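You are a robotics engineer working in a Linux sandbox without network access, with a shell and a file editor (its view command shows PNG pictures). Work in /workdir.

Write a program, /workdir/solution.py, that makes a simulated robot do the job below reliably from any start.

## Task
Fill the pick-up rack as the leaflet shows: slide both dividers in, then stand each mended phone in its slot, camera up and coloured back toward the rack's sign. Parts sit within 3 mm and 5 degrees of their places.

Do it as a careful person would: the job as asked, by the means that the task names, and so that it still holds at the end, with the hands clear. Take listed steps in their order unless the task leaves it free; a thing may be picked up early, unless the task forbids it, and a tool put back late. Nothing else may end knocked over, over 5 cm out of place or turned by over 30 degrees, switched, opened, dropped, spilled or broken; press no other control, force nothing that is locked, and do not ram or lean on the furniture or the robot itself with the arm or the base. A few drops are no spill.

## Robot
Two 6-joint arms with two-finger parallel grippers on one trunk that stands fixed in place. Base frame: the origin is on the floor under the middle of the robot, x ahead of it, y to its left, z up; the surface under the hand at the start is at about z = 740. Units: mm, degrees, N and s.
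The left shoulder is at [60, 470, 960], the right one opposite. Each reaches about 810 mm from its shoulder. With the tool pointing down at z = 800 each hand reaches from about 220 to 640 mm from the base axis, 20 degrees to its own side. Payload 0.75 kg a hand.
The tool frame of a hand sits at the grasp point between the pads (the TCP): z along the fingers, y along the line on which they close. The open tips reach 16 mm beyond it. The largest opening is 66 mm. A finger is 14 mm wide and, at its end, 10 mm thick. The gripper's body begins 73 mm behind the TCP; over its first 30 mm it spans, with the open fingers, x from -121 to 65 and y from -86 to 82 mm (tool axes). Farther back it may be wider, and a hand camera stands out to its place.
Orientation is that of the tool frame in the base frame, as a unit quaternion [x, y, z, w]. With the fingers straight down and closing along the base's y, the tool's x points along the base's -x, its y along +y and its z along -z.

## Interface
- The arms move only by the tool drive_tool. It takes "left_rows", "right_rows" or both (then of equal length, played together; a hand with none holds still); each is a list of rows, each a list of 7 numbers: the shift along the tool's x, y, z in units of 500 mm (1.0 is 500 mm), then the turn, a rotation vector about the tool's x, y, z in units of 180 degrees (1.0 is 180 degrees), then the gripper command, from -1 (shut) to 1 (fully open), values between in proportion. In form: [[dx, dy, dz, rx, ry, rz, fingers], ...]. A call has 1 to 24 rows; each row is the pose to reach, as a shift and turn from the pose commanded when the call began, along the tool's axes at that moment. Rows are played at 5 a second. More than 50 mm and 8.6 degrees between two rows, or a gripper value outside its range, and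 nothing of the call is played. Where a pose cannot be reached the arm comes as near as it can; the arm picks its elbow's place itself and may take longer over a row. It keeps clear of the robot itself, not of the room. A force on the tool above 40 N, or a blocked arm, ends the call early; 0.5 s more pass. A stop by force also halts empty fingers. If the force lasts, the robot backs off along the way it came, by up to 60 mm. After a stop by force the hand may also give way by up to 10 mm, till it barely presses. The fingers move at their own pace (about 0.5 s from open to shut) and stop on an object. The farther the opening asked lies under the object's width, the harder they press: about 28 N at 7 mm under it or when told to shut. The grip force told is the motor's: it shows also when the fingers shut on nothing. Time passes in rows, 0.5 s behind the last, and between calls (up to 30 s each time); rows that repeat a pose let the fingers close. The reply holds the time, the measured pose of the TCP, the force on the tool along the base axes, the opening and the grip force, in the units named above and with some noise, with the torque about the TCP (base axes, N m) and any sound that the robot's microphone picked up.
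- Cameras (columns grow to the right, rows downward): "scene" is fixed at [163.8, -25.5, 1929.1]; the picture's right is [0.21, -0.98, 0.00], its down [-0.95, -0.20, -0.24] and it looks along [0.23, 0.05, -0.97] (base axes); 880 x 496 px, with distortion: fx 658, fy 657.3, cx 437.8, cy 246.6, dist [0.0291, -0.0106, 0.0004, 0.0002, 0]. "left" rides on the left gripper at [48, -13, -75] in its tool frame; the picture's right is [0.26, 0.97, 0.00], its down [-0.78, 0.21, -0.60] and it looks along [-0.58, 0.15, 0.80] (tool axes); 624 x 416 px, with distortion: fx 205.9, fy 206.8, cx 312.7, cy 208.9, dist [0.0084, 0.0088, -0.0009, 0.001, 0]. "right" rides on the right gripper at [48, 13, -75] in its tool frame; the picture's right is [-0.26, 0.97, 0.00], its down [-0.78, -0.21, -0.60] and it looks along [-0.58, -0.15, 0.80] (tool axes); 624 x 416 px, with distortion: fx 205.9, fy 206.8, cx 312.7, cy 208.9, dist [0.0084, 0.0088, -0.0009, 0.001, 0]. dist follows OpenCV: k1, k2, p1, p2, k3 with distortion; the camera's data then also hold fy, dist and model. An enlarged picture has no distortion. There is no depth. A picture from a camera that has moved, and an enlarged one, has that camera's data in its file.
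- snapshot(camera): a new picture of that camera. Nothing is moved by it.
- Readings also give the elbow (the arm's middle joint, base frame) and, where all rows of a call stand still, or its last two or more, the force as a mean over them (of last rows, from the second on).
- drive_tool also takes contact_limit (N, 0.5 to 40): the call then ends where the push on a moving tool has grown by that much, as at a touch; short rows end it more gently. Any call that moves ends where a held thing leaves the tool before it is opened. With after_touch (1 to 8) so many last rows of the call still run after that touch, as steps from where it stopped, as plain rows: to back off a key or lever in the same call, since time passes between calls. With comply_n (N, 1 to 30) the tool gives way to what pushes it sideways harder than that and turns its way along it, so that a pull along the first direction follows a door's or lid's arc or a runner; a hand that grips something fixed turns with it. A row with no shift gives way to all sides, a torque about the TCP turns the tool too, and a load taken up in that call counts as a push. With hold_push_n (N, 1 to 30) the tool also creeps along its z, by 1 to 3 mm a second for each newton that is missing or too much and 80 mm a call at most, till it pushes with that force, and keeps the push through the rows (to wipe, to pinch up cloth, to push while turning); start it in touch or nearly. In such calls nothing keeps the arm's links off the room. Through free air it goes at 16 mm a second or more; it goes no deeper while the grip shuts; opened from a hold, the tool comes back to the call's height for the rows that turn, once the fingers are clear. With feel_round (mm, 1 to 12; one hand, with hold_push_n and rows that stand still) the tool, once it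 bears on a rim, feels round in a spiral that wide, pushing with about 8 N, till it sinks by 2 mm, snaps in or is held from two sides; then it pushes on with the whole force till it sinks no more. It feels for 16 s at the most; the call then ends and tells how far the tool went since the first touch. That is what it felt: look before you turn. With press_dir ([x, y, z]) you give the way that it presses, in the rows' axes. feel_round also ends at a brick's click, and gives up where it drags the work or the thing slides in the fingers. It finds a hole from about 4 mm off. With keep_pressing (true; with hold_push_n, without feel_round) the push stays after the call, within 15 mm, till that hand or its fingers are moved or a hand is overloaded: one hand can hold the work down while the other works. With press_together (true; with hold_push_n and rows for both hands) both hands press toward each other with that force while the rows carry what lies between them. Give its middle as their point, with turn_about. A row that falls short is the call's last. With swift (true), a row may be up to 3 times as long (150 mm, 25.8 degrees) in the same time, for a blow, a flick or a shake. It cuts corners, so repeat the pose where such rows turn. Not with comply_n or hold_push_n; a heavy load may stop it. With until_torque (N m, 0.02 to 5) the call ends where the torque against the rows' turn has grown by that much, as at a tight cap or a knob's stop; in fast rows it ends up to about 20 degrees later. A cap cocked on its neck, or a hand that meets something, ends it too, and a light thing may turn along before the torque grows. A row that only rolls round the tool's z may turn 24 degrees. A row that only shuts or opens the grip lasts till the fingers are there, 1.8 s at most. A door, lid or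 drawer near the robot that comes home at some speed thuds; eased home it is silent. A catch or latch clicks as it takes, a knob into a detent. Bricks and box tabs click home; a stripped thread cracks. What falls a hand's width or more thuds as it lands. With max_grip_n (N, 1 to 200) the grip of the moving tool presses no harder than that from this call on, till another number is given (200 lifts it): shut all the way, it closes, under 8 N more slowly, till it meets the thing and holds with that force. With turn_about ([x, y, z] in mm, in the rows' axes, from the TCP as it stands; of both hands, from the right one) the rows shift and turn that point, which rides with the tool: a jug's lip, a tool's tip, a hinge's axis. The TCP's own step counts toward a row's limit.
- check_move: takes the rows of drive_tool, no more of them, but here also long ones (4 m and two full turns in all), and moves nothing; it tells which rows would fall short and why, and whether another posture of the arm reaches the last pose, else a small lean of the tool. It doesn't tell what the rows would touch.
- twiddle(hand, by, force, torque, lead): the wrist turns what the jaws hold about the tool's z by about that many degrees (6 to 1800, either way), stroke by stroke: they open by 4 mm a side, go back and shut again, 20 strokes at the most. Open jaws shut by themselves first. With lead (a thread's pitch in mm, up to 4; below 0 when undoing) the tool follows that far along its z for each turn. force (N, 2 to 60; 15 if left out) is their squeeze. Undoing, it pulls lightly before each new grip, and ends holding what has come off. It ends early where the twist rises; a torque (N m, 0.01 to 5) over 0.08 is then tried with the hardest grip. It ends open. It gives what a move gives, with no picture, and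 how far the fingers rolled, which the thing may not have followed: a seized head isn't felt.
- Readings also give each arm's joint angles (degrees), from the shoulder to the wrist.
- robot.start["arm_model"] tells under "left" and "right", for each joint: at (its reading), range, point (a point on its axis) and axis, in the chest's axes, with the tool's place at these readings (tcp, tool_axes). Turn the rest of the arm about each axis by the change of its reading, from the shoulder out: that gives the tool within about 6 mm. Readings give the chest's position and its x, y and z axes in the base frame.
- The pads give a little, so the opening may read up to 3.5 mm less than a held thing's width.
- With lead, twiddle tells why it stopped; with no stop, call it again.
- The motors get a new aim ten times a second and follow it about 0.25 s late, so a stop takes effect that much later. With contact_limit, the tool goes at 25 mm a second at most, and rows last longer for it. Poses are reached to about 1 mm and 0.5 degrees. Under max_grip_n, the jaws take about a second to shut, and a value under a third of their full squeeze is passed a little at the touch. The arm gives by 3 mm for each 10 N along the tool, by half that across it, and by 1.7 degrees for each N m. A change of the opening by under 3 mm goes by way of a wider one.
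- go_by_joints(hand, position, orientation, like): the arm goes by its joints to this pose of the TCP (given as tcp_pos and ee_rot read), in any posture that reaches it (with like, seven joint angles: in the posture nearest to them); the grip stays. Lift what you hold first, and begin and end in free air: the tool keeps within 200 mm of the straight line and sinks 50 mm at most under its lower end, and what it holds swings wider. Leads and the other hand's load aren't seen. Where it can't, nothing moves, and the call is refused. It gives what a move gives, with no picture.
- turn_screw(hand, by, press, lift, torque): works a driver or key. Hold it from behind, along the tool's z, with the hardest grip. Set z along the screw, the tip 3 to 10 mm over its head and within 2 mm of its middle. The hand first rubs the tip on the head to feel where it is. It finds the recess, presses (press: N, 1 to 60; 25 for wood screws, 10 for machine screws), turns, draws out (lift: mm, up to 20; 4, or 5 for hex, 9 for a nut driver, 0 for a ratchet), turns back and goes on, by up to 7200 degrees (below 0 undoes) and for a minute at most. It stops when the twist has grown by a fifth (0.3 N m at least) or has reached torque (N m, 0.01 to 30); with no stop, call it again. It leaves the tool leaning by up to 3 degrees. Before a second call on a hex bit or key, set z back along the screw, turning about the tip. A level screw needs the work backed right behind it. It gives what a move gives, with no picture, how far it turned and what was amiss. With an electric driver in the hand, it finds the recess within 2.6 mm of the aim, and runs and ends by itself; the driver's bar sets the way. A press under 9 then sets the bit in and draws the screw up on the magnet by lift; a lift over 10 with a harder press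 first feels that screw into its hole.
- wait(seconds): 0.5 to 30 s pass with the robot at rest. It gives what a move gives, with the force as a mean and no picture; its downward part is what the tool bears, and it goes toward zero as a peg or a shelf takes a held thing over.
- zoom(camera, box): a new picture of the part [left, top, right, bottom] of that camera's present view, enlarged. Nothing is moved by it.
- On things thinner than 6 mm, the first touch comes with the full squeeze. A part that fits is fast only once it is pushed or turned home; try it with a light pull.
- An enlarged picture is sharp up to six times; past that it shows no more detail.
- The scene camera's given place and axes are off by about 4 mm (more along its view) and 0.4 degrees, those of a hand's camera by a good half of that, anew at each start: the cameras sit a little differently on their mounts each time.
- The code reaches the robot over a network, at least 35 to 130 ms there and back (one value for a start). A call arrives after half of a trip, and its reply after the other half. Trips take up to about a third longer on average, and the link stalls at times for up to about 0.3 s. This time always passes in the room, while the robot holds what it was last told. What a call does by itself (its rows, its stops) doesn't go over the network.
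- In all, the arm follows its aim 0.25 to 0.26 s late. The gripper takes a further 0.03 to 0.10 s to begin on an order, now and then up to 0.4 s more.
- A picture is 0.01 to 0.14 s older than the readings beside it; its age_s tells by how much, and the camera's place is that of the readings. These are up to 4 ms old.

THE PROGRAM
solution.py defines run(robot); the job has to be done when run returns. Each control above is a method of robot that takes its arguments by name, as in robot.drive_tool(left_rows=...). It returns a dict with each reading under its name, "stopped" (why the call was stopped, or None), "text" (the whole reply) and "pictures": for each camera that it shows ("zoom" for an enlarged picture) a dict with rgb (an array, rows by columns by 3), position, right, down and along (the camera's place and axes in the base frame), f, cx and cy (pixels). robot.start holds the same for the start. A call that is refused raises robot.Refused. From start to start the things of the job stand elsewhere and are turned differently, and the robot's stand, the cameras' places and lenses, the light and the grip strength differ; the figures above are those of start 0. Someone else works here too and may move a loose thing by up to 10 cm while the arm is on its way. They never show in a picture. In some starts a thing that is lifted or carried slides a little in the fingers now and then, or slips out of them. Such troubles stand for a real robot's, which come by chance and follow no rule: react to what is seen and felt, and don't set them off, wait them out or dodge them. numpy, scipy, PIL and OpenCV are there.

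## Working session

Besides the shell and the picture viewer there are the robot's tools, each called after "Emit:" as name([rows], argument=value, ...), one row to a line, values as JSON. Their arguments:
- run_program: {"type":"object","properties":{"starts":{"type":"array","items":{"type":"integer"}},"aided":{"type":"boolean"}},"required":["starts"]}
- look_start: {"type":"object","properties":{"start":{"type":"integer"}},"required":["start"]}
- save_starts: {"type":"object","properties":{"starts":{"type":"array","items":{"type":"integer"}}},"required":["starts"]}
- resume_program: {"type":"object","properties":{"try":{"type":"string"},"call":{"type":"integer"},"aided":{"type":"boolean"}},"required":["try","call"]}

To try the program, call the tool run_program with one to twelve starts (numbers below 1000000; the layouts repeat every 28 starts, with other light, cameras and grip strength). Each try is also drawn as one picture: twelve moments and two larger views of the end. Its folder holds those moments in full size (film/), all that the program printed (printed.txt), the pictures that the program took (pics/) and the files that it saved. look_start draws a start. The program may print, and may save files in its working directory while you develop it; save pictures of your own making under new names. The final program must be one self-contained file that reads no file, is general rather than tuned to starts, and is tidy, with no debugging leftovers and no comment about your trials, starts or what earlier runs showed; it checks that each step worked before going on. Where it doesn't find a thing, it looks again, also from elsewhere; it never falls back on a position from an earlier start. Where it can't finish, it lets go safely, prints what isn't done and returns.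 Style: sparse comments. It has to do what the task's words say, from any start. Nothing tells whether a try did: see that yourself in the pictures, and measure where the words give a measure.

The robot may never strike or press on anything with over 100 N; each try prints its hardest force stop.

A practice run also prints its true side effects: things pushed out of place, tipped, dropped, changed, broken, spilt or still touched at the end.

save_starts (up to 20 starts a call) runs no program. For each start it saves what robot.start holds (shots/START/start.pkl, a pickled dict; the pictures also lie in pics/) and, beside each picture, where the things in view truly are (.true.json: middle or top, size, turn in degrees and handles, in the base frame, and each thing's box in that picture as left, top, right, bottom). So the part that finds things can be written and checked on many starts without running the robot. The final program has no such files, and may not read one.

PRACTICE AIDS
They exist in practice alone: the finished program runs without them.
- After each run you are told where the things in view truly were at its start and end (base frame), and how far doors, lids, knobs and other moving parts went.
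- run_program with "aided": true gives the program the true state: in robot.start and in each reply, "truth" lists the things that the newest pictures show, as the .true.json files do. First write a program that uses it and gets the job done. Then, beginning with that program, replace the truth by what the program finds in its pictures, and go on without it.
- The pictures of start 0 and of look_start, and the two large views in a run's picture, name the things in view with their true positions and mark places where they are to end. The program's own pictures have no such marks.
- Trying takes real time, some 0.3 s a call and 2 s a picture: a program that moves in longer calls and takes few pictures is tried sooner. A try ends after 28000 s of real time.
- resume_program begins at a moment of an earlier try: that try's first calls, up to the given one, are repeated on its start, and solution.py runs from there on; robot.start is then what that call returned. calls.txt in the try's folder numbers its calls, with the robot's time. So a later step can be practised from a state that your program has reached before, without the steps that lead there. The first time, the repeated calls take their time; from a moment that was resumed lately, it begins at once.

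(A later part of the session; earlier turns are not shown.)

```bash
cd /workdir/dev; cat p7_plan.py p8_bench.py
```

```text
# ---------------------------------------------------------------- grasps and paths

Grasp = namedtuple("Grasp", "G width opening cost final", defaults=[False])
STANDOFF, BONE = 70.0, 42.0
TIPS = box(PAD_X - 5, PAD_X + 5, -34, 34, TIP, TIP)[::2]
SOLES = box(-6, PAD_X + 5, -40, 40, TIP, TIP)[::2]
PADS = shift(PAD_X, 0, TIP - 6)


def flat_grasp(angle, x, y, flip, cost=0.0):
    """Across a phone's thickness, with the fingertips at x, y; angle 0 comes from the camera end."""
    return Grasp(pose(rz(angle) @ rx(90) @ rz(flip), (x, y, 0)) @ shift(-PAD_X, 0, -TIP), 8.0, 32.0, cost)


def edge_grasp(angle, y, flip, cost=0.0):
    """Across a phone's width; angle 0 comes from the camera end, 90 from the back."""
    return Grasp(pose(rx(90 + angle) @ rz(90 + flip), (0, y, 0)) @ shift(-PAD_X, 0, 9 - TIP), 59.0, OPEN, cost)


RELAYS = [flat_grasp(angle * side, x * side, y, flip, cost) for angle, x, y, cost, sides in (
    (180, 0, -22, 0.5, [1]), (180, 0, -38, 1.5, [1]), (0, 0, 26, 2, [1]), (0, 0, 38, 3, [1]),
    (150, -3, -24, 1, [1, -1]), (125, -5, -32, 1.5, [1, -1]), (90, 0, -32, 2, [1, -1]), (90, 0, 0, 1.5, [1, -1]),
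    (90, 0, 32, 3, [1, -1]), (55, -5, 32, 3, [1, -1])) for side in sides for flip in (0, 180)]
FINALS = [flat_grasp(angle, -0.25 * angle, y, flip, abs(angle) / 10 + cost) for angle in range(-70, 71, 10)
          for y, cost in ((38, 0), (47, 3), (51, 8)) for flip in (0, 180)]
FINALS += [edge_grasp(angle, 46, flip, 9 + abs(angle) / 10) for angle in range(-40, 41, 10) for flip in (0, 180)]
TAKES = RELAYS + [grasp._replace(final=True) for grasp in FINALS]
TAKE_COSTS = np.array([8 + grasp.cost for grasp in TAKES])
DIVIDER_GRASPS = [Grasp(pose(rx(180 + angle) @ rz(90 + flip), (0, 21, 83 + abs(angle) / 10)) @ shift(-PAD_X, 0, -TIP),
                        3.0, 26.0, abs(angle) / 10 + max(angle, 0) / 10 + cost, True)
                  for angle in range(-60, 61, 10) for flip, cost in ((0, 6), (180, 0))]
TOP_OPTIONS = np.array(list(product((0, 10, -10, 20, -20, 30, -30, 40, -40, 48, -48), (0, 14, -14, 28, -28, 42, -42),
                                    (0, 4, -4, 8, -8, 13, -13), (0, 180))))
TOP_FRAMES = np.array([pose(ry(roll)) @ edge_grasp(90 + tilt, y, flip).G for tilt, y, roll, flip in TOP_OPTIONS])


def bite(G):
    """How far down a lying phone's sides the higher fingertip reaches."""
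    depth = 4 + np.sign(G[..., 2:3, 2]) * apply(G, TIPS)[..., 2]
    return depth.reshape(*G.shape[:-2], 2, 2).max(-2).min(-1)


def top_grasps(T):
    """Grasps across the width of a lying phone that keep the fingertips off what it lies on."""
    G = pose(ry(0 if T[2, 2] > 0 else 180)) @ TOP_FRAMES
    tilt, y, roll, _ = TOP_OPTIONS.T
    bottom = T[2, 3] + T[2, 1] * G[:, 1, 3] - 4 - 30 * abs(T[2, 0])
    floor = bottom - np.clip(bottom - TABLE - 4, -0.4, 5.5)
    tool = T @ G
    deeper = np.minimum((floor - apply(tool, SOLES)[..., 2].min(1)) / np.minimum(tool[:, 2, 2], -0.1), 3)
    G[:, :3, 3] += deeper[:, None] * G[:, :3, 2]
    cost = (tilt / 18) ** 2 + (y / 14) ** 2 + abs(roll) / 2 + 2 * np.clip(7.5 - bite(G), 0, 9)
    return [Grasp(G[k], 59.0, OPEN, cost[k]) for k in np.flatnonzero((bite(G) > 3.8) & (tool[:, 2, 2] < -0.4))]


def squared(G):
    """Shut fingers bring a thing to their middle and turn it flat against their pads."""
    axis = np.round(G[:3, 1]) @ G[:3, :3]
    turn = PADS @ pose(rot(np.degrees(np.cross(axis, [0, 1, 0])))) @ inv(PADS)
    held = turn @ inv(G)
    held[1, 3] = 0
    return inv(held)


def hand_gap(solid, T, opening, spare=8):
    """Room between a solid and a hand at these poses; the hand's body is given more to spare."""
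    hand = hand_model(round(opening))
    return np.minimum(solid.distance(apply(T, hand.fingers)).min(-1),
                      solid.distance(apply(T, hand.body)).min(-1) - spare)


def overlap(solid, grasp):
    """How far back from a grasp the fingers are clear of the thing, whatever their opening."""
    back = np.arange(0, STANDOFF, 2)
    T = grasp.G @ np.array([shift(z=-d) for d in back])
    gap = solid.distance(apply(T, hand_model(round(grasp.width / 2)).fingers)).min(-1)
    return back[gap < 4].max(initial=0) + 2


def meeting_costs(giver, wanted):
    """What it costs to pass a phone on to each wanted one of TAKES; infinite where the hands have no room."""
    gap = np.zeros(len(TAKES))
    for opening in {taker.opening for taker in TAKES}:
        group = np.flatnonzero(wanted & [taker.opening == opening for taker in TAKES])
        gap[group] = np.inf
        for back in 0, 30, 60:
            T = inv(giver.G) @ np.array([taker.G for taker in TAKES])[group]
            for mine, theirs, where in (giver.opening, opening, T), (opening, giver.opening, inv(T)):
                room = hand_gap(hand_model(round(mine)).solid, where @ shift(z=-back), theirs)
                gap[group] = np.minimum(gap[group], room)
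            group = group[gap[group] > 6]
    return np.where(gap > 6, TAKE_COSTS + np.clip(16 - gap, 0, 10) / 2, np.inf)


@lru_cache(None)
def relay_table():
    return np.array([meeting_costs(giver, np.ones(len(TAKES), bool)) for giver in RELAYS])


def costs_to_go(final_costs):
    """For each giving hand, the cost from each of TAKES in the other hand to a phone that is seated."""
    count = len(RELAYS)
    in_left, in_right = np.full(len(TAKES), np.inf), np.r_[np.full(count, np.inf), final_costs]
    for _ in range(2):
        in_left[:count] = (relay_table() + in_right).min(1)
        in_right[:count] = (relay_table() + in_left).min(1)
    return {"left": in_right, "right": in_left}


def bone_points(bones):
    share = np.linspace(0, 1, 8)[:, None]
    return (bones[..., :-1, None, :] * (1 - share) + bones[..., 1:, None, :] * share).reshape(*bones.shape[:-2], -1, 3)


def arm_pieces(arm, q=None, opening=None):
    q = arm.q if q is None else q
    ball = box(-1, 1, -1, 1, -1, 1) * 0.8 * BONE
    bones = arm.bones(q)
    hand = hand_model(round(arm.width if opening is None else opening))
    return [apply(arm.tool(q), piece) for piece in hand.solid.corners] + \
        [np.vstack([a + ball, b + ball]) for a, b in zip(bones[:-1], bones[1:])]


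def arm_gap(world, arm, q, opening, grasp=None, load=None, spare=8):
    T = arm.tool(q)
    gap = np.minimum(hand_gap(world, T, opening, spare), world.distance(bone_points(arm.bones(q))).min(-1) - BONE)
    if load:
        gap = np.minimum(gap, world.distance(apply(T @ inv(grasp.G), load.hull_points)).min(-1))
    return gap


def duration(a, b):
    return (abs(b - a) / [5, 5, 6, 9, 8, 9]).max(-1) + 0.02 * abs(b - a).sum(-1)


def way_points(arm, ends, rng):
    """Postures above and behind both ends of a move, and random ones between those."""
    nodes = list(ends)
    for T in arm.tool(ends):
        out = unit((T[:3, 3] - SHOULDER[arm.side]) * [1, 1, 0])
        for up, back, pitch in product((0, 45, 100, 170), (0, 60, 140), (0, 15, 35)):
            nodes.append(arm.joints(pose(rot(np.cross(out, [0, 0, pitch])) @ T[:3, :3],
                                         T[:3, 3] - back * out + [0, 0, up])))
    a, b = np.array(nodes)[rng.integers(len(nodes), size=(2, 80))]
    nodes = np.vstack([nodes[2:], a + rng.random((80, 6)) * (b - a)])
    return nodes[np.isfinite(strain(nodes))]


def shortest_route(nodes, cost, clear):
    """From the first node to the second. Only the legs of promising routes are checked."""
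    checked = set()
    while len(checked) < 600:
        length, previous = dijkstra(cost, indices=1, return_predecessors=True)
        if not np.isfinite(length[0]):
            break
        route = [0]
        while route[-1] != 1:
            route.append(previous[route[-1]])
        fresh = [leg for leg in map(frozenset, zip(route, route[1:])) if leg not in checked]
        if not fresh:
            return nodes[route[1:]]
        checked.add(fresh[0])
        i, j = fresh[0]
        q = subdivide(nodes[[i, j]], 1.5)
        if not (clear(q[::5]).all() and clear(q).all()):
            cost[i, j] = cost[j, i] = np.inf
    return None


def find_path(world, arm, goal, safe_area, rng):
    """Joint angles from where the arm is to the goal, clear of the world. A load keeps over the safe area."""
    def gaps(q):
        return arm_gap(world, arm, q, max(arm.width, arm.opening), arm.grasp, arm.load)

    def clear(q):
        away = np.linalg.norm(arm.tool(q)[:, None, :3, 3] - end_places, axis=2) + abs(q[:, None] - ends).max(2)
        return gaps(q) > np.minimum(margin, (np.minimum(end_gaps - 1.5, 0.7 * end_gaps) + 0.1 * away).min(1))

    ends = np.array([arm.q, goal])
    end_gaps, end_places = gaps(ends), arm.tool(ends)[:, :3, 3]
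    for margin in 25, 25, 20, 15:
        nodes = way_points(arm, ends, rng)
        nodes = np.vstack([ends, nodes[clear(nodes)]])
        cost = duration(nodes[:, None], nodes) + 1
        if arm.load:
            at = (arm.tool((nodes[:, None] + nodes) / 2) @ inv(arm.grasp.G))[..., :3, 3]
            cost *= 1 + safe_area.distance(at).clip(0) / 40
        route = shortest_route(nodes, cost, clear)
        if route is not None:
            return route
    raise Trouble(f"no clear way for the {arm.side} arm")


# ---------------------------------------------------------------- what stands where

PRINTER = Solid([box(-53, 53, -58, 58, 0, 74)])
STAND = Solid([box(-7, 7, -37, 37, -4, 16)])
PLATFORM = box(-300, 215, -750, 750, 0, 850)
ROUGH, FAIR, FINE = np.array([[4, 4, 5, 7, 7, 4], [2, 2, 5, 6, 6, 1.5], [1, 1, 1, 1.5, 1.5, 0.7]], float)
AT_REST, FLAT = np.array([[1, 1, 0.3, 0.05, 0.05, 0.4], [2, 2, 2, 0.4, 0.4, 1.5]])
MAT, CLUTTER = TABLE + 11, TABLE + 21
NUDGED, STANDING, UPRIGHT = np.array([[8, 8, 1, 1, 1, 4], [4, 5, 3, 0.3, 2.5, 2], [4, 4, 5, 0.7, 1.4, 2.4]])
AROUND = np.vstack([lattice(box(*sides, 0, 0), 4) for sides in (
    (-37, 37, -70, -70), (-37, 37, 70, 70), (-37, -37, -70, 70), (37, 37, -70, 70))])


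def laid_flat(T):
    return pose(rot(np.degrees(np.cross(T[:3, 2], [0, 0, np.sign(T[2, 2])]))) @ T[:3, :3], T[:3, 3])


class Thing:
    def __init__(self, name, solid, colour, place=None):
        self.name, self.solid, self.colour, self.place = name, solid, colour, place
        self.pose = self.doubt = self.home = self.seat = None
        self.misses, self.end, self.checked, self.sought = [], 0.0, False, False
        self.block = box(*np.c_[solid.points.min(0), solid.points.max(0)].ravel())
        self.hull_points = lattice(self.block, 20)
        if solid is not PHONE:
            self.block = solid.points[ConvexHull(solid.points).vertices]

    def expect(self, T, doubt=FINE):
        self.pose, self.doubt = T, doubt

    def points(self):
        return apply(self.pose, self.block)

    def weigh_ends(self, evidence):
        """Adds to the evidence that a phone's lenses lie at its +y end, and turns its frame if they do not."""
        turn = pose(rz(180 * (self.end + evidence < 0)))
        self.pose, self.end = self.pose @ turn, abs(self.end + evidence)
        return turn

    def error(self):
        """How far it stands from its place, in mm and degrees."""
        middle = shift(*self.block.mean(0))
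        return apart(self.seat @ middle, self.place @ middle)

    def in_place(self, distance=3.0, angle=5.0):
        return self.checked and self.error()[0] < distance and self.error()[1] < angle


class Bench:
    def __init__(self, rig):
        self.rig, self.calibration = rig, rig.calibration
        self.rack = Thing("rack", RACK, "rack")
        self.dividers = [Thing(f"{which} divider", DIVIDER, "divider", shift(x, 0, GROOVE_FLOOR))
                         for which, x in (("left", -GROOVE_X), ("right", GROOVE_X))]
        self.rows = [[Thing(f"{colour} phone", PHONE, colour, pose(rx(90), (x, y, floor + 62.5)))
                      for colour, x in zip(colours, SLOT_X)]
                     for colours, y, floor in zip(LEAFLET, SLOT_Y, SLOT_FLOORS)]
        self.phones = sum(self.rows, [])
        self.things = [self.rack] + self.phones + self.dividers
        self.fixtures, self.edge, self.ground = [], AREA[0, :2], None

    def holder(self, thing):
        return next((arm for arm in self.rig.arms.values() if arm.load is thing), None)

    def resting(self, *but):
        return [t for t in self.things if t.pose is not None and t not in but and not self.holder(t)]

    def riders(self, thing):
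        return [t for t in self.things if thing is self.rack and t.seat is not None]

    def extent(self, thing):
        return np.vstack([apply(t.pose, t.hull_points) for t in [thing] + self.riders(thing)])

    def world(self, arms=(), but=(), floor=TABLE + 40):
        """Everything in the way, these arms included. The floor covers small clutter."""
        pieces = [box(200, 1100, -900, 1200, 0, floor), PLATFORM] + self.fixtures
        for thing in self.resting(*but):
            if thing is self.rack and floor <= TABLE:
                pieces += [apply(thing.pose, piece) for piece in RACK.corners]
            elif thing.points()[:, 2].max() > floor:
                pieces.append(thing.points())
        for arm in arms:
            pieces += arm_pieces(arm)
            if arm.load and arm.load not in but:
                pieces.append(apply(arm.load_pose(), arm.load.block))
        return Solid(pieces)

    def zoom(self, camera, points, margin=12):
        """An enlarged picture in which the arms are known to hide things."""
        view = self.rig.zoom(camera, points, margin)
        for arm in self.rig.arms.values():
            if arm.side != camera:
                view.blockers.append((Solid(arm_pieces(arm)), inv(view.T)))
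        return view

    def fit(self, thing, view, T, root):
        M, own = inv(view.T) @ T, view.blockers
        u = view.project(apply(T, thing.block))
        view.blockers = list(own)
        for other in self.things:
            where = T @ other.seat if other in self.riders(thing) else other.pose
            if self.holder(other):
                where = self.holder(other).load_pose()
            if other is not thing and where is not None:
                v = view.project(apply(where, other.block))
                if (v.max(0) > u.min(0)).all() and (v.min(0) < u.max(0)).all():
                    view.blockers.append((other.solid, inv(view.T) @ where))
        if thing.solid is DIVIDER and thing.seat is None and not self.holder(thing):
            view.blockers.append((STAND, M))
        fit = fit_rack(view, M, root) if thing is self.rack else \
            fit_outline(view, thing.solid, M, root, COLOURS[thing.colour])
        colour = 0.0
        if thing.solid is DIVIDER or thing.solid is PHONE and not shows_screen(fit.M):
            colour = unlike(tone(view.colour_of(thing.solid, fit.M)), tone(COLOURS[thing.colour]))
        view.blockers = own
        return fit._replace(quality=fit.quality / max(1, colour / (4 if self.holder(thing) or thing.seat is not None else 2.2)))

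    def measure(self, thing, view):
        """Fits a thing at rest near where it is believed to be, and failing that a little way off or lying level."""
        T = levelled(thing.pose) if thing is self.rack else thing.pose
        doubts = (np.eye(4), thing.doubt), (inv(T) @ view.T, self.calibration.doubt(view))
        fit = self.fit(thing, view, T, spread(*doubts))
        guesses = [(T, spread(*doubts, (np.eye(4), NUDGED * ([1, 1, 0, 0, 0, 1] if thing is self.rack else 1))))]
        if thing.solid is PHONE and thing.seat is None and not self.holder(thing):
            guesses.insert(0, (laid_flat(T), spread((np.eye(4), [3, 3, 4, 0.5, 0.5, 2]), doubts[1])))
        for guess in guesses:
            if fit.quality < (0.62 if thing is self.rack else 0.76):
                other = self.fit(thing, view, *guess)
                fit = other if other.quality > max(fit.quality + 0.07, 0.6) else fit
        return fit

    def note(self, thing, view, fit):
        thing.pose = view.T @ fit.M
        if thing is self.rack or thing.seat is not None:
            self.rack.expect(thing.pose if thing is self.rack else thing.pose @ inv(thing.seat), AT_REST)
            for each in self.riders(self.rack):
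                each.pose = self.rack.pose @ each.seat
        elif thing.solid is DIVIDER:
            # In its stand a divider's foot is level.
            level = pose(rx(-np.degrees(np.arcsin(thing.pose[2, 1]))))
            thing.pose = thing.pose @ shift(z=80) @ level @ shift(z=-80)
            thing.doubt = STANDING * (1 if view.camera == "scene" else 0.5)
        elif view.camera != "scene":
            thing.doubt = FINE
        else:
            # From afar a phone's height and tilt hardly show. With bare table all round it, it lies flat.
            flat = (self.ground_under(apply(thing.pose, AROUND)) == TABLE).mean() > 0.95
            ray = thing.pose[:3, 3] - view.T[:3, 3]
            thing.pose[:3, 3] = view.T[:3, 3] + ray * ((TABLE + 4 if flat else LEVEL - 2) - view.T[2, 3]) / ray[2]
            if flat:
                thing.expect(laid_flat(thing.pose), FLAT)

    def from_above(self, thing):
        view = self.zoom("scene", self.extent(thing), 10)
        fit = self.measure(thing, view)
        if fit.quality < 0.48:
            raise Trouble(f"the {thing.name} is not where it was")
        return view, fit

    def free(self, top, *but):
        """Where on the table no other known thing shows."""
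        taken = np.zeros(top.seen.shape, np.float32)
        for points in self.fixtures + [t.points() for t in self.resting(*but)]:
            taken += top.shape(points)
        return (cv2.dilate(taken, np.ones((3, 3))) == 0) & top.seen

    def on_table(self, top, margin=0):
        return (top.points[..., :2] > self.edge - margin).all(2)

    def survey_ground(self, top):
        """How high things may stand on the table, judged by colour: not at all on green, and little on dark grey."""
        a, b, light = np.moveaxis(top.tones, -1, 0)
        bare = top.seen & (a < -0.1) & (abs(b) < 0.3) | ~self.on_table(top)
        other = top.seen & ~bare & ((np.hypot(a, b) > 0.13) | (light > 5.15))
        other = cv2.morphologyEx(np.uint8(other), cv2.MORPH_OPEN, np.ones((4, 4)))
        self.ground = np.where(bare, TABLE, np.where(other, CLUTTER, MAT))

    def ground_under(self, points, reach=0):
        ground = maximum_filter(self.ground, 2 * round(reach / CELL) + 1)
        cells = np.clip(np.rint((points[..., :2] - AREA[0, :2]) / CELL).astype(int), 0, np.array(ground.shape) - 1)
        return ground[cells[..., 0], cells[..., 1]]

    def survey_table(self, top):
        """Finds the table's edges and the leaflets that lean at its back."""
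        green = top.likeness("table") > 0.4
        self.edge = top.points[np.argmax(green.sum(1) > 60), np.argmax(green.sum(0) > 25), :2]
        self.survey_ground(top)
        paper = (top.likeness("white") > 0.3) & self.on_table(top, -10) & self.free(top)
        count, labels = cv2.connectedComponents(paper.astype(np.uint8))
        for P in (top.points[labels == k, :2] for k in range(1, count)):
            if P[:, 0].max() > 760 and np.ptp(P[:, 1]) > 140:
                P = P[P[:, 0] < P[:, 0].min() + 90]
                P = np.c_[P[ConvexHull(P).vertices], np.full(len(ConvexHull(P).vertices), TABLE)]
                self.fixtures.append(np.vstack([P, P + [110, 0, 280], P + [250, 0, 0]]))

    def survey_printer(self, top):
        likeness = np.maximum(top.likeness("printer"), 0.5 * top.likeness("white")) * self.free(top)
        score, T = top.match(likeness * self.on_table(top), PRINTER.points, [shift(z=TABLE)], 1)[0]
        if score > 0.22:
            fit = fit_outline(top.view, PRINTER, inv(top.view.T) @ T, np.diag([9, 9, 0.1, 0.1, 0.1, 4]),
                              COLOURS["printer"])
            self.fixtures.append(apply(top.view.T @ fit.M, PRINTER.points * 1.04) if fit.quality > 0.5 else
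                                 apply(T, PRINTER.points * 1.12))

    def find(self, thing, top, face_down=False):
        """Searches the table for a thing and checks the likely places in enlarged pictures."""
        riders, phone = self.riders(thing), thing.solid is PHONE
        height = {RACK: TABLE, PHONE: LEVEL, DIVIDER: TABLE + 4}[thing.solid]
        colours = ["screen"] if face_down else [t.colour for t in [thing] + riders]
        points = np.vstack([thing.block] + [apply(t.seat, t.block) for t in riders])
        likeness = top.likeness(*colours) * self.free(top, thing, *riders)
        likeness *= self.on_table(top, 75 if thing is self.rack else 15)
        if thing.solid is DIVIDER:
            likeness = cv2.dilate(likeness, np.ones((3, 3)))
        best = 0.45 if riders else 0.5, None, None
        span = 360 if riders or thing.solid is DIVIDER else 180
        for score, T in top.match(likeness, points, stances(height, 8, span, ry(180 * face_down)), 4):
            if score < 0.05 or best[0] > (0.58 if thing is self.rack else 0.72):
                break
            view = self.zoom(top.view.camera, apply(T, points), 10)
            close = TopView(view)
            T = close.match(close.likeness(*colours) * self.free(close, thing, *riders), points,
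                            [pose(rz(a) @ T[:3, :3], (0, 0, height)) for a in range(-12, 13, 3)], 1, T[:2, 3])[0][1]
            for flip in (0,) if phone else (0, 180):
                fit = self.fit(thing, view, T @ pose(rz(flip)), np.diag(ROUGH if phone else UPRIGHT))
                merit = fit.quality * (plainness(view, fit.M) ** 0.5 if phone else 1)
                best = max(best, (merit, view, fit), key=lambda b: b[0])
        _, view, fit = best
        if view is None:
            return False
        thing.doubt, thing.end = FAIR, 0.0
        self.note(thing, view, fit)
        if phone:
            thing.weigh_ends(camera_end(view, fit.M))
        return True

    def overview(self, camera="scene"):
        return TopView(self.zoom(camera, lattice(AREA, 60), 0))

    def survey_rack(self):
        """Measures the rack from above, where it was or wherever it is now. Returns the picture, if it is seen."""
        for search in False, True:
            if self.find(self.rack, self.overview()) if search else self.rack.pose is not None:
                view = self.zoom("scene", self.extent(self.rack), 10)
                fit = self.measure(self.rack, view)
                if fit.quality > 0.55:
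                    self.note(self.rack, view, fit)
                    return view
        return None

    def survey(self):
        """Finds the rack and all that lies loose, from the scene camera. What an arm hides is taken to stay put."""
        if not self.fixtures:
            self.rig.gain = self.rig.gain * self.overview().white_balance()
        top = self.overview()
        loose = [t for t in self.phones + self.dividers if t.seat is None and not self.holder(t)]
        loose = [t for t in loose if t.pose is None or not top.view.hidden(apply(inv(top.view.T), t.points())).any()]
        for thing in loose:
            thing.expect(None)
        self.fixtures = []
        self.survey_rack()
        self.survey_table(top)
        for thing in loose:
            self.find(thing, top)
        self.survey_printer(top)
```

```bash
cd /workdir/dev; cat p9_job.py
```

```text
# ---------------------------------------------------------------- the hands' skills

PARK = {"left": pose(rz(45) @ ry(180), (290, 700, 1030)), "right": pose(rz(-45) @ ry(180), (290, -700, 1030))}
CARRY = {"left": [-48, 18, 78, 0, 84], "right": [62, 35, 55, 0, 85]}


def cheapest(costs, fits):
    return next((k for k in np.argsort(costs)[:np.isfinite(costs).sum()] if fits(k)), None)


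class Hands:
    def __init__(self, robot):
        self.rig = Rig(robot)
        self.bench = Bench(self.rig)
        self.left, self.right = self.arms = self.rig.left, self.rig.right
        self.rack, self.rng = self.bench.rack, np.random.default_rng(0)

    def other(self, arm):
        return self.left if arm is self.right else self.right

    def go(self, arm, T, floor=TABLE + 40):
        world = self.bench.world([self.other(arm)], floor=floor)
        x, y = self.bench.edge
        over_table = Solid([box(x + 90, 640, y + 120, 480, 0, 1000)])
        for speed in 0.8 if arm.load else 1, 0.5, 0.4, 0.3, 0.3:
            if not self.rig.drive(arm, find_path(world, arm, arm.joints(T), over_table, self.rng), speed):
                return
            if not arm.stretched():
                break
        raise Trouble(f"the {arm.side} arm was stopped on its way")

    def park(self, arm, floor=TABLE + 40):
        """Out of the way; a load stays over the table."""
        T = arm.tool(np.r_[CARRY[arm.side], arm.q[5]]) if arm.load else PARK[arm.side]
        if apart(arm.tool(), T)[0] > 50:
            self.go(arm, T, floor)

    def go_to_view(self, arm, target, distance, wanted):
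        """Takes a camera to a roomy place to see a point from; wanted rates joint angles and camera poses."""
        self.park(self.other(arm))
        turn = Rotation.from_euler("ZYZ", self.rng.uniform([-180, 125, -180], [180, 180, 180], (2000, 3)), True)
        C = np.array([pose(R) for R in turn.as_matrix()]) @ arm.lens
        C[:, :3, 3] = target - C[:, :3, :3] @ unit(np.array([0, -0.46, 1])) * distance
        q, world = arm.joints(C @ inv(arm.lens)), self.bench.world([self.other(arm)])
        best = cheapest(strain(q) + duration(q, arm.q) / 30 + wanted(q, C),
                        lambda k: arm_gap(world, arm, q[k], OPEN) > 45)
        if best is None:
            raise Trouble(f"no place for the {arm.side} camera to look from")
        self.go(arm, arm.tool(q[best]))

    def look(self, arm, thing, least=0.55):
        """Measures a thing at rest with a hand's camera."""
        here = SimpleNamespace(camera=arm.side, q=arm.q, T=arm.tool() @ arm.lens)
        slack = np.linalg.norm(self.rig.calibration.doubt(here)[3:])
        view = self.bench.zoom(arm.side, self.bench.extent(thing), 14 + 9 * slack)
        fit = self.bench.measure(thing, view)
        if fit.quality < least:
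            raise Trouble(f"the {thing.name} is not where it was")
        self.bench.note(thing, view, fit)
        return view, fit

    def fit_lens(self, arm):
        """The camera's true place on the hand, from how it sees the fingers."""
        fingers = np.vstack([TIPS * [1, 0, 9], TIPS * [1, 1.6, -1]])
        view = self.rig.zoom(arm.side, apply(arm.tool(), fingers))
        view.blockers = []
        return fit_outline(view, fingers_solid(arm.width), inv(arm.mount), np.diag([2] * 3 + [0.05] * 3),
                           COLOURS["finger"])

    def calibrate(self, arm, thing, distance):
        """Looks at one thing from five different postures; the scene camera shows that it stayed put."""
        lenses, visited, failures, calibration = [], [], 0, self.rig.calibration

        def novelty(q, C):
            if not visited:
                return abs(q[:, 3:] - [0, 80, 0]).sum(1) / 50
            return -np.linalg.norm((q[:, None] - visited) / [20, 20, 30, 30, 15, 80], axis=2).min(1).clip(0, 4)

        above, before = self.bench.from_above(thing)
        calibration.begin(arm, thing, above, before)
        self.bench.note(thing, above, before)
        self.rig.grip(arm, OPEN)
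        while len(visited) - failures < 5:
            self.go_to_view(arm, thing.points().mean(0), distance, novelty)
            visited.append(arm.q)
            if len(lenses) < 3:
                lenses.append(self.fit_lens(arm))
                best = max(lenses, key=lambda fit: fit.quality)
                arm.lens = inv(best.M) if best.quality > 0.5 else arm.mount
            try:
                view, fit = self.look(arm, thing, 0.66 - 0.03 * failures)
                calibration.add(arm, view, fit)
                self.bench.note(thing, view, fit)
            except Trouble:
                failures += 1
                if failures > 3:
                    raise
        self.park(arm)
        after = self.bench.from_above(thing)[1]
        bearings = [unit(apply(fit.M, thing.block).mean(0)) for fit in (before, after)]
        if np.linalg.norm(bearings[0] - bearings[1]) * after.M[2, 3] > 3:
            raise Trouble(f"the {thing.name} has moved")

    def inspect_load(self, arm, free=True):
        """Measures how the load lies in the fingers: as it was seized, slid a little or, in free air, turned far."""
        thing, grasp = arm.load, arm.grasp
        view = self.bench.zoom(arm.side, apply(arm.load_pose(), thing.hull_points), 30)

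        def attempt(slide, turn=0):
            G = arm.seized @ PADS @ pose(ry(turn)) @ inv(PADS)
            root = spread((G @ PADS, [1.2 * slide, 0.8, slide, 3.5 if grasp.width > 20 else 0.6, 1.3 * slide, 0.6]))
            return self.bench.fit(thing, view, view.T @ inv(arm.lens) @ inv(G), root)

        fit = still = attempt(1)
        slid = attempt(6)
        if slid.quality > max(still.quality + 0.04, 0.7 * still.quality + 0.25):
            fit = slid
        if fit.quality < 0.5 and free:
            view = self.bench.zoom(arm.side, apply(arm.tool(), box(-90, 90, -50, 50, -20, 120)))
            turned = max((attempt(7, turn) for turn in range(-80, 81, 20)), key=lambda fit: fit.quality)
            fit = turned if turned.quality > 0.6 else fit
        arm.askew = arm.askew + 1 if fit.quality < 0.35 else 0
        if arm.askew:
            raise Trouble(f"the {thing.name} lies askew in the {arm.side} hand")
        arm.grasp = grasp._replace(G=inv(arm.lens @ fit.M))
        if fit is not still:
            arm.seized = arm.grasp.G
        thing.pose = arm.load_pose()

    def close_on(self, arm, thing, grasp, look):
        """From the standoff: looks again, moves in and shuts the fingers."""
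        clear, wide = overlap(thing.solid, grasp), grasp.width > 20
        tips = TIPS * [1, grasp.opening / OPEN, 1]
        self.rig.line(arm, thing.pose @ grasp.G @ shift(z=-clear - 10))
        look()
        T = thing.pose @ grasp.G

        def miss(back, tolerance):
            return abs((apply(shift(z=back) @ inv(T) @ arm.tool(), tips) - tips) / tolerance).max()

        self.rig.settle(arm, T @ shift(z=-clear), lambda: miss(clear, [4, 1.3 if wide else 2.5, 4]),
                        T @ shift(z=-clear - 12))
        try:
            # A first short step shows whether a fingertip has come down on top of it.
            for back in [clear - 15] * int(clear > 22) + [0]:
                self.rig.settle(arm, T @ shift(z=-back), lambda: miss(back, [6, 2.5, 4 if back else 2]), None,
                                0.25, False, 2)
                if miss(back, [10, 5, np.clip(bite(grasp.G) - 2.8, 2, 5) if wide else 5]) > 1:
                    raise Trouble(f"the fingers do not get round the {thing.name}")
            G = inv(thing.pose) @ arm.tool()
            self.rig.grip(arm, 0, ease=True)
            if not arm.holds(grasp):
                raise Trouble(f"the fingers did not get the {thing.name}")
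        except Trouble:
            thing.misses.append(T)
            self.let_go(arm, grasp.opening, clear + 25)
            raise
        arm.load, arm.seized, arm.askew = thing, squared(G), 0
        arm.grasp = grasp._replace(G=arm.seized)
        thing.seat, thing.checked, thing.sought = None, False, False
        thing.expect(arm.load_pose())

    def let_go(self, arm, opening, distance):
        arm.load = None
        self.rig.grip(arm, opening)
        self.rig.line(arm, arm.tool() @ shift(z=-distance), 0.4, free=False)

    def put_back(self, arm):
        """Sets the load down where it was found or on an empty spot, as low and as level as the grip allows."""
        thing, G, opening = arm.load, arm.grasp.G, arm.grasp.opening
        level = apply(thing.home, thing.block)[:, 2].min()
        if thing.solid is DIVIDER:
            P = thing.home @ np.array([pose(rx(lean)) for lean in range(-40, 41, 4)])
        else:
            tilts = self.rng.normal(size=(3000, 3)) * [1, 1, 0] * self.rng.choice([1, 12, 35], (3000, 1))
            P = np.array([pose(rz(self.rng.uniform(0, 360)) @ rot(tilt) @ ry(self.rng.choice([0, 180])))
                          for tilt in tilts])
            P[:, :2, 3] = self.rng.choice([thing.home[:2, 3], *self.bench.spots], len(P))
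            level = np.where((P[:, :2, 3] == thing.home[:2, 3]).all(1), level, TABLE)
        lowest = apply(P, np.vstack([thing.block, apply(G, hand_model(round(opening)).solid.points)]))[..., 2].min(1)
        P[:, 2, 3] += level + 2 - lowest
        q = arm.joints(np.array([P @ G, shift(z=50) @ P @ G, P @ G @ shift(z=-40)]))
        cost = strain(q).max(0) + (P[:, 2, 3] - level) / 2 + 9 * (P[:, 2, 2] < 0)
        cost += np.linalg.norm(P[:, :2, 3] - thing.home[:2, 3], axis=1) / 60
        world = self.bench.world([self.other(arm)], floor=TABLE - 30)
        best = cheapest(cost, lambda k: arm_gap(world, arm, q[:, k], opening).min() > 0)
        if best is None:
            raise Trouble(f"no way to lay the {thing.name} down")
        self.go(arm, shift(z=50) @ P[best] @ G)
        self.rig.line(arm, P[best] @ G, 0.2, free=False)
        thing.expect(None)
        self.let_go(arm, opening, 40)

    def in_the_air(self):
        """Many poses of a load over the table, and the place that is best for it."""
        P = np.array([pose(R) for R in Rotation.random(3000, self.rng).as_matrix()])
        middle = np.array([self.bench.edge[0] + 200, 0, 880])
        P[:, :3, 3] = middle + self.rng.uniform([-70, -120, 0], [90, 160, 170], (3000, 3))
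        return P, middle

    def show(self, arm):
        """Holds a phone's back up to the scene camera to tell which end has the lenses."""
        self.park(self.other(arm))
        thing, P, world = arm.load, self.in_the_air()[0], self.bench.world([self.other(arm)])
        q = arm.joints(P @ arm.grasp.G)
        eye = unit(self.rig.cameras["scene"].T[:3, 3] - P[:, :3, 3])
        best = cheapest(strain(q) + duration(q, arm.q) / 20 + 15 * (1 - (P[:, :3, 2] * eye).sum(1)),
                        lambda k: arm_gap(world, arm, q[k], OPEN, arm.grasp, thing) > 30)
        if best is None:
            raise Trouble(f"no way to show the {thing.name}")
        self.go(arm, arm.tool(q[best]))
        self.inspect_load(arm)
        thing.expect(arm.load_pose(), ROUGH)
        view, fit = self.bench.from_above(thing)
        turn = thing.weigh_ends(camera_end(view, fit.M))
        arm.seized, arm.grasp = turn @ arm.seized, arm.grasp._replace(G=turn @ arm.grasp.G)
        thing.end += 0.4

    def meeting(self, giver, taker, grasp):
        """A pose of the load over the table that both hands reach with ease, or None."""
        (P, middle), world = self.in_the_air(), self.bench.world()
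        for scale in 1, 0.5, 0:
            q = [arm.joints(np.array([P @ G, P @ G @ shift(z=-STANDOFF)]))
                 for arm, G in ((giver, giver.grasp.G), (taker, grasp.G))]
            cost = strain(q[0]).max(0) + strain(q[1]).max(0) + duration(q[0][0], giver.q) / 12
            cost += np.linalg.norm((P[:, :3, 3] - middle) / [70, 150, 50], axis=1)
            best = np.argsort(cost)[:80]
            gap = np.minimum(arm_gap(world, giver, q[0][:, best], OPEN, giver.grasp, giver.load),
                             arm_gap(world, taker, q[1][:, best], OPEN)).min(0)
            a, b = (bone_points(arm.bones(angles[0, best])) for arm, angles in zip((giver, taker), q))
            gap = np.minimum(gap, np.linalg.norm(a[:, :, None] - b[:, None], axis=3).min((1, 2)) - 2 * BONE)
            cost = cost[best] + np.where(gap > 20, np.clip(50 - gap, 0, 50) / 8, np.inf)
            P = P[best[np.argsort(cost)[:min(10, np.isfinite(cost).sum())]]]
            if not len(P) or not scale:
                return P[0] if len(P) else None
            steps = self.rng.normal(size=(60, 6)) * scale * [25, 25, 25, 10, 10, 10]
            P = np.concatenate([P] + [P @ twist(step) for step in steps])


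# ---------------------------------------------------------------- the job


def entry(thing):
    """How far over its seat a thing is just clear of the rack."""
    if thing.solid is DIVIDER:
        return STEPS[0] - GROOVE_FLOOR
    row = SLOT_Y.index(thing.place[1, 3])
    return STEPS[row] - SLOT_FLOORS[row]


class Job(Hands):
    def final_costs(self, thing, grasps, least=-1.5):
        """What it costs the right hand to seat a thing with each of these grasps."""
        world = self.bench.world(but=[thing], floor=TABLE)
        seated = self.rack.pose @ thing.place @ np.array([grasp.G for grasp in grasps])
        T = np.array([shift(z=z) @ seated for z in (0, entry(thing), entry(thing) + 25)] + [seated @ shift(z=-35)])
        cost = strain(self.right.joints(T)).max(0)
        for k in np.flatnonzero(np.isfinite(cost)):
            gap = hand_gap(world, T[:, k], grasps[k].width + 8, 4).min()
            cost[k] += max(7 - gap, 0) + 5 * max(2 - gap, 0) if gap > least else np.inf
        return cost

    def choose_grasp(self, thing, keep=None):
        """The arm and grasp that make for the easiest way from where a thing lies to its place."""
        divider = thing.solid is DIVIDER
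        grasps = DIVIDER_GRASPS if divider else top_grasps(thing.pose)
        to_go = None if divider else costs_to_go(self.final_costs(thing, FINALS))
        T = thing.pose @ np.array([grasp.G for grasp in grasps]).reshape(-1, 4, 4)
        options = []
        for arm in [self.right] if divider else self.arms:
            q = arm.joints(np.array([T, T @ shift(z=-STANDOFF)]))
            cost = strain(q).max(0) + [grasp.cost for grasp in grasps]
            cost += self.final_costs(thing, grasps) if divider else (to_go[arm.side] + TAKE_COSTS).min()
            for miss in thing.misses:
                cost += 6 * np.exp(-np.linalg.norm((T - miss)[:, :3, 2:] * [60, 1], axis=(1, 2)) / 15)
            if keep:
                cost += np.minimum(abs(q[0] - keep[1]).max(1) / 6, 6) if arm is keep[0] else 6
            options += [(cost[k], arm, grasps[k], q[:, k]) for k in np.flatnonzero(np.isfinite(cost))]
        world, best = self.bench.world(but=[thing], floor=TABLE - 30), (np.inf, None, None)
        for cost, arm, grasp, q in sorted(options, key=lambda option: option[0]):
            if cost >= best[0]:
< truncated lines 284-339 >
...self.park(self.other(arm))
            self.rig.grip(arm, grasp.opening)
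            self.go(arm, T)
            view, fit = self.look(arm, thing)
            if thing.solid is PHONE:
                thing.weigh_ends(camera_end(view, fit.M))
            keep = arm, arm.joints(thing.pose @ grasp.G)
        else:
            raise Trouble(f"no steady view of the {thing.name}")
        thing.home = thing.pose if thing.home is None else thing.home
        self.close_on(arm, thing, grasp, lambda: self.look(arm, thing, 0.5))
        self.rig.line(arm, shift(z=45) @ arm.tool(), 0.4, free=False)
        self.inspect_load(arm)

    def hand_over(self, giver):
        taker, thing = self.other(giver), giver.load
        self.park(taker)
        for _ in range(3):
            to_go = costs_to_go(self.final_costs(thing, FINALS))[giver.side]
            cost = meeting_costs(giver.grasp, np.isfinite(to_go)) + to_go
            plans = ((TAKES[k], self.meeting(giver, taker, TAKES[k])) for k in np.argsort(cost)[:8] if cost[k] < np.inf)
            grasp, P = next((plan for plan in plans if plan[1] is not None), (None, None))
            if grasp is None:
                raise Trouble(f"no way to pass the {thing.name} on")
            planned = giver.grasp.G
            self.go(giver, P @ planned)
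            self.inspect_load(giver)
            if apart(planned, giver.grasp.G)[0] < 8:
                break
        thing.expect(giver.load_pose(), np.array([4, 4, 4, 2, 2, 2.0]))
        self.rig.grip(taker, grasp.opening)
        self.go(taker, thing.pose @ grasp.G @ shift(z=-STANDOFF))
        self.look(taker, thing, 0.45)
        self.close_on(taker, thing, grasp, lambda: self.look(taker, thing, 0.45))
        self.let_go(giver, giver.grasp.opening, STANDOFF)
        self.inspect_load(taker)

    def over(self, thing, offset, lean=0.0):
        """The tool's pose that holds the load so far off its seat, in the rack's axes, leaning toward the sign."""
        return self.rack.pose @ shift(*offset) @ thing.place @ pose(rx(lean)) @ self.right.grasp.G

    def foot_error(self, thing, T):
        """How far the ends of the load's foot are from where this pose of the tool would have them."""
        foot = np.array([[0, -52, 0], [0, 52, 0]] if thing.solid is DIVIDER else [[-22, -62.5, 0], [22, -62.5, 0]])
        foot = apply(inv(self.right.grasp.G), foot)
        return (apply(self.right.tool(), foot) - apply(T, foot)) @ self.rack.pose[:3, :3]

    def hover(self, thing, T, tolerance, free):
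        self.rig.settle(self.right, T, lambda: abs(self.foot_error(thing, T) / tolerance).max(), shift(z=11) @ T,
                        0.3, free)

    def lower(self, thing, T, patience):
        """One step down; False if the load bears on something. Long steps against a rim would tip the rack."""
        self.rig.line(self.right, T, 0.25, free=False)
        short = self.foot_error(thing, T)[:, 2].mean() - patience
        return short < (2.5 if self.right.upward_force > max(self.right.drags) + 3 else 7.5)

    def insert(self, thing):
        arm, rim, divider = self.right, entry(thing), thing.solid is DIVIDER
        self.park(self.left)
        self.go(arm, self.over(thing, (0, 0, rim + 25)))
        for attempt, (across, along) in enumerate(((0, 0), (0, 1.5), (1.5, 1), (-1.5, 2), (0, 3))):
            self.inspect_load(arm)
            self.look(arm, self.rack, 0.4)
            if self.final_costs(thing, [arm.grasp], -4)[0] == np.inf:
                arm.grasp = arm.grasp._replace(final=False)
                return
            if divider:
                # It clears the back wall, then rides down it, leaning so that its toe clears the front wall.
                lean = 2.5 + along
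                steps = [self.over(thing, (across, -3 - along, rim + z), lean) for z in (6, -10, -18)]
                steps += [self.over(thing, (0, 2 + along, z), lean) for z in (52, 33, 26, 18)]
                steps.append(self.over(thing, (0, 0, 6), 1))
            else:
                steps = [self.over(thing, (0, across, z)) for z in (rim + 8, rim - 8, rim - 16)]
                steps.append(self.over(thing, (0, 0, 6)))
            self.hover(thing, steps[0], [0.9, 2.2, 3.5] if divider else [3, 1.2, 3.5], True)
            if all(self.lower(thing, step, attempt / 2) for step in steps[1:]):
                return self.seat(thing)
            self.rig.line(arm, shift(z=17) @ steps[0], 0.3, free=False)
        arm.grasp = arm.grasp._replace(final=not divider)
        raise Trouble(f"the {thing.name} does not go in")

    def seat(self, thing, by_sight=True):
        """Sets the load down in the middle of its slot, lets go and measures how it stands."""
        arm, phone = self.right, thing.solid is PHONE

        def error():
            return self.foot_error(thing, self.over(thing, (0, 0, 0))).mean(0)

        for attempt in range(4 if phone else 1):
            if phone:
                if by_sight:
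                    self.inspect_load(arm, free=False)
                    self.look(arm, self.rack, 0.36)
                    if (abs(error()[:2]) > [14, 7]).any():
                        raise Trouble(f"the {thing.name} seems to be beside its slot")
                if attempt and abs(error() / [0.9, 1.3, 4]).max() < 1 + 0.3 * attempt:
                    break
                self.hover(thing, self.over(thing, (0, 0, 5)), [0.9, 1.5, 4], False)
            self.rig.line(arm, self.over(thing, (0, 0, -2.5)), 0.2, free=False)
        if error()[2] > 8:
            raise Trouble(f"the {thing.name} does not go home")
        thing.seat = inv(self.rack.pose) @ arm.load_pose()
        thing.expect(arm.load_pose())
        self.let_go(arm, self.release_opening(thing, arm.grasp), 45)
        self.review(thing)

    def release_opening(self, thing, grasp):
        world, T = self.bench.world(but=[thing], floor=TABLE), thing.pose @ grasp.G
        openings = np.minimum(grasp.width + np.array([10, 14, 18]), OPEN)
        return max(o for o in openings if o == openings[0] or hand_gap(world, T, o, 0) > 4)

    def check(self, thing, view):
        """Measures how a thing stands, in a picture in which the rack has just been measured."""
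        home = self.rack.pose @ thing.place
        if thing.solid is DIVIDER:
            fit = self.bench.fit(thing, view, home, np.diag([0.6, 1.2, 2, 0.6, 0.8, 0.4]))
        else:
            # A phone either stands upright or has tipped over against one wall of its slot.
            foot = home @ shift(np.clip((thing.seat - thing.place)[0, 3], -10, 10), -62.5)
            fit, *tipped = (self.bench.fit(thing, view, foot @ pose(rx(lean), (0, 0, -0.3 * lean)) @ shift(y=62.5),
                                           spread((shift(y=-62.5), [3.5, 0.3, 1.2, 0.2 + abs(lean) / 5, 0.6, 0.2])))
                            for lean in (0, 5, -5))
            fit = max([fit] + [f for f in tipped if f.quality > fit.quality + 0.08], key=lambda f: f.quality)
        if fit.quality > 0.55:
            thing.expect(view.T @ fit.M)
            thing.seat, thing.checked = inv(self.rack.pose) @ thing.pose, True
        return fit.quality > 0.55

    def rack_views(self, thing):
        """Pictures in which the rack has been measured, the best for this thing first."""
        if thing.solid is PHONE:
            for arm in self.arms:
                self.park(arm)
            view = self.bench.survey_rack()
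            if view:
                yield view
        for aside in 0, 0.35, -0.35:
            if thing.solid is DIVIDER:
                self.go_beside(thing)
            else:
                self.go_in_front(aside)
            yield self.look(self.right, self.rack, 0.45)[0]

    def review(self, thing):
        """Measures how a thing stands in the rack, and from above also the phones that a hand may have brushed."""
        thing.checked = False
        for view in self.rack_views(thing):
            for other in self.bench.riders(self.rack):
                if other is thing or other.solid is PHONE and view.camera == "scene":
                    self.check(other, view)
            if thing.checked:
                return
        thing.pose = thing.seat = None
        raise Trouble(f"the {thing.name} does not stand in its slot")

    def straighten(self, thing):
        """Takes hold of a thing in its slot, shifts it by what it was seen to be off and sets it down again."""
        arm, grasps = self.right, DIVIDER_GRASPS if thing.solid is DIVIDER else TAKES[len(RELAYS):]
        cost = self.final_costs(thing, grasps) + [grasp.cost for grasp in grasps]
        if cost.min() == np.inf:
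            raise Trouble(f"no room to take the {thing.name} again")
        grasp = grasps[np.argmin(cost + duration(arm.joints(thing.pose @ np.array([g.G for g in grasps])), arm.q) / 4)]
        grasp = grasp._replace(opening=self.release_opening(thing, grasp))
        self.park(self.left)
        self.rig.grip(arm, grasp.opening)
        self.go(arm, thing.pose @ grasp.G @ shift(z=-50))
        self.close_on(arm, thing, grasp, lambda: self.look(arm, thing, 0.45))
        self.rig.line(arm, shift(z=5) @ arm.tool(), 0.25, free=False)
        self.seat(thing, by_sight=False)

    def place(self, thing):
        """Does whatever is left to do, from wherever the thing is."""
        again, phone = 0, thing.solid is PHONE
        for _ in range(16):
            holder = self.bench.holder(thing)
            if holder and (holder.askew > 1 or not phone and not holder.grasp.final):
                self.put_back(holder)
                self.recover()
            elif holder and phone and thing.end < 1:
                self.show(holder)
            elif holder is self.right and holder.grasp.final:
                self.insert(thing)
            elif holder:
                self.hand_over(holder)
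            elif thing.pose is None:
                self.search(thing)
            elif thing.seat is None:
                self.pick(thing)
            elif not thing.checked:
                self.review(thing)
            elif thing.in_place(2.2 + 0.2 * again if phone else 3, 3.5):
                return
            else:
                again += 1
                self.straighten(thing)
        raise Trouble(f"the {thing.name} does not come to its place")

    def search(self, thing):
        """Looks for a thing on the table, also face down, then in its own slot, then with the hands' cameras."""
        def found(camera):
            top = self.bench.overview(camera)
            return self.bench.find(thing, top) or thing.solid is PHONE and self.bench.find(thing, top, face_down=True)

        for arm in self.arms:
            self.park(arm)
        if found("scene"):
            return
        if thing.home is not None and not thing.sought:
            thing.seat, thing.pose, thing.sought = thing.place, self.rack.pose @ thing.place, True
            return self.review(thing)
        for arm, side in (self.right, -1), (self.left, 1):
            for x, y in () if arm.load else ((480, 120), (480, 400)):
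                self.go_to_view(arm, np.array([x, side * y, TABLE]), 330, lambda q, C: 10 * C[:, 2, 2])
                if found(arm.side):
                    return
        raise Trouble(f"the {thing.name} is not to be seen")

    def back_off(self):
        """Draws a load straight out of the rack, and empty fingers straight back from what they are near."""
        for arm in sorted(self.arms, key=lambda arm: arm.load is not None):
            try:
                if arm.load:
                    rise = self.over(arm.load, (0, 0, entry(arm.load) + 25))[:3, 3] - arm.tool()[:3, 3]
                    if arm is self.right and np.linalg.norm(rise[:2]) < 80 and rise[2] > 5:
                        self.rig.line(arm, shift(z=rise[2]) @ arm.tool(), 0.3, free=False)
                elif arm_gap(self.bench.world([self.other(arm)]), arm, arm.q, arm.width) < 15:
                    self.let_go(arm, min(max(arm.opening, arm.width + 10, 18), OPEN), 50)
            except Trouble as trouble:
                print(f"Backing off another way: {trouble}.")
            self.park(arm)

    def recover(self):
        self.back_off()
        self.bench.survey()

    def persist(self, step, *things):
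        for attempt in range(6):
            try:
                if attempt:
                    self.recover()
                return step(*things)
            except Trouble as trouble:
                if attempt == 5:
                    raise
                print(f"Trying again: {trouble}.")

    def calibrate_on_best(self, arm):
        bright = [t for t in self.bench.resting() if t.solid is PHONE and t.colour != "black"]
        if arm is self.right and self.rack.pose is not None:
            self.calibrate(arm, self.rack, 300)
        elif bright:
            handy = [400, SHOULDER[arm.side][1] / 2]
            self.calibrate(arm, min(bright, key=lambda t: np.linalg.norm(t.pose[:2, 3] - handy)), 210)
        else:
            raise Trouble("no phone is to be seen")

    def prepare(self):
        for arm in self.right, self.left:
            self.park(arm, TABLE + 120)
        self.bench.survey()

    def reach(self, thing):
        return np.linalg.norm((self.rack.pose @ thing.place)[:2, 3] - SHOULDER["right"][:2])

    def work(self):
        self.persist(self.prepare)
        for arm in self.right, self.left:
            self.persist(self.calibrate_on_best, arm)
        self.persist(self.bench.survey)
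        if self.rack.pose is None:
            self.persist(self.search, self.rack)
        for _ in range(3):
            for group in [self.bench.dividers] + self.bench.rows:
                for thing in sorted(group, key=self.reach, reverse=True):
                    try:
                        if not thing.in_place(2.7, 4.5):
                            self.persist(self.place, thing)
                    except Trouble as trouble:
                        if thing.solid is DIVIDER:
                            raise
                        print(f"Leaving it for later: {trouble}.")
                        self.leave()
            if all(thing.in_place(2.7, 4.5) for thing in self.bench.dividers + self.bench.phones):
                break

    def leave(self):
        """Empties the hands and takes them clear."""
        try:
            self.persist(self.empty_hands)
        except Trouble as trouble:
            print(f"The hands are not clear: {trouble}.")

    def empty_hands(self):
        self.back_off()
        for arm in self.arms:
            if arm.load:
                self.put_back(arm)
                self.recover()


def run(robot):
    job = Job(robot)
    try:
        job.work()
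    except Trouble as trouble:
        print(f"Giving up: {trouble}.")
    job.leave()
    undone = [thing.name for thing in job.bench.dividers + job.bench.phones if not thing.in_place()]
    print("Not in place: " + ", ".join(undone) + "." if undone else "The rack is filled.")
```

```bash
cd /workdir/dev; sed -n 278,345p p9_job.py
```

```text
            if keep:
                cost += np.minimum(abs(q[0] - keep[1]).max(1) / 6, 6) if arm is keep[0] else 6
            options += [(cost[k], arm, grasps[k], q[:, k]) for k in np.flatnonzero(np.isfinite(cost))]
        world, best = self.bench.world(but=[thing], floor=TABLE - 30), (np.inf, None, None)
        for cost, arm, grasp, q in sorted(options, key=lambda option: option[0]):
            if cost >= best[0]:
                break
            gap = arm_gap(world, arm, q, grasp.opening).min()
            if gap < 0.5 and arm_gap(world, arm, q, grasp.opening, spare=-5).min() < (-2.5 if keep else -6):
                continue
            cost += max(8 - gap, 0) / 1.5 + 3 * max(2 - gap, 0)
            if not divider and cost < best[0]:
                rest = to_go[arm.side] - (to_go[arm.side] + TAKE_COSTS).min()
                cost += (meeting_costs(grasp, cost + rest + TAKE_COSTS < best[0]) + rest).min()
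            if cost < best[0]:
                best = cost, arm, grasp
        if best[0] == np.inf:
            raise Trouble(f"no way to take the {thing.name} to its place")
        return best[1:]

    def go_beside(self, thing):
        """Takes the right hand's camera to where it sees the side of a divider."""
        others = [apply(inv(thing.pose), t.pose[:3, 3]) for t in self.bench.resting(thing) if t.solid is DIVIDER]
        sides = [-np.sign(p[0]) for p in others if np.linalg.norm(p) < 70] or [1, -1]

        def wanted(q, C):
            across = unit(apply(inv(thing.pose), C[:, :3, 3]))[:, 0]
            return 20 * np.clip(0.6 - np.max([side * across for side in sides], 0), 0, 1)

        self.go_to_view(self.right, thing.points().mean(0), 240, wanted)

    def go_in_front(self, aside):
        """Takes the right hand's camera to where it sees the phones' backs, with the rack across the picture."""
        middle = self.rack.pose @ shift(z=95)

        def wanted(q, C):
            C = inv(middle) @ C
            return 12 * np.linalg.norm(unit(C[:, :3, 3]) - [aside, -0.5, 0.85], axis=1) + 6 * abs(C[:, 0, 1])

        self.go_to_view(self.right, middle[:3, 3], 255, wanted)

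    def view_divider(self, thing):
        """Tells its high end from its low end."""
        self.go_beside(thing)
        view = self.bench.zoom("right", thing.points(), 30)
        fit = max((self.bench.fit(thing, view, thing.pose @ pose(rz(flip)), np.diag(STANDING)) for flip in (0, 180)),
                  key=lambda fit: fit.quality)
        if fit.quality < 0.45:
            raise Trouble(f"the {thing.name} is not where it was")
        self.bench.note(thing, view, fit)

    def pick(self, thing):
        if thing.solid is DIVIDER:
            self.view_divider(thing)
        keep = None
        for _ in range(4):
            arm, grasp = self.choose_grasp(thing, keep)
            T = thing.pose @ grasp.G @ shift(z=-STANDOFF)
            distance, angle = apart(arm.tool(), T)
            if keep and distance < 25 and angle < 15:
                break
            self.park(self.other(arm))
            self.rig.grip(arm, grasp.opening)
            self.go(arm, T)
            view, fit = self.look(arm, thing)
            if thing.solid is PHONE:
                thing.weigh_ends(camera_end(view, fit.M))
            keep = arm, arm.joints(thing.pose @ grasp.G)
```

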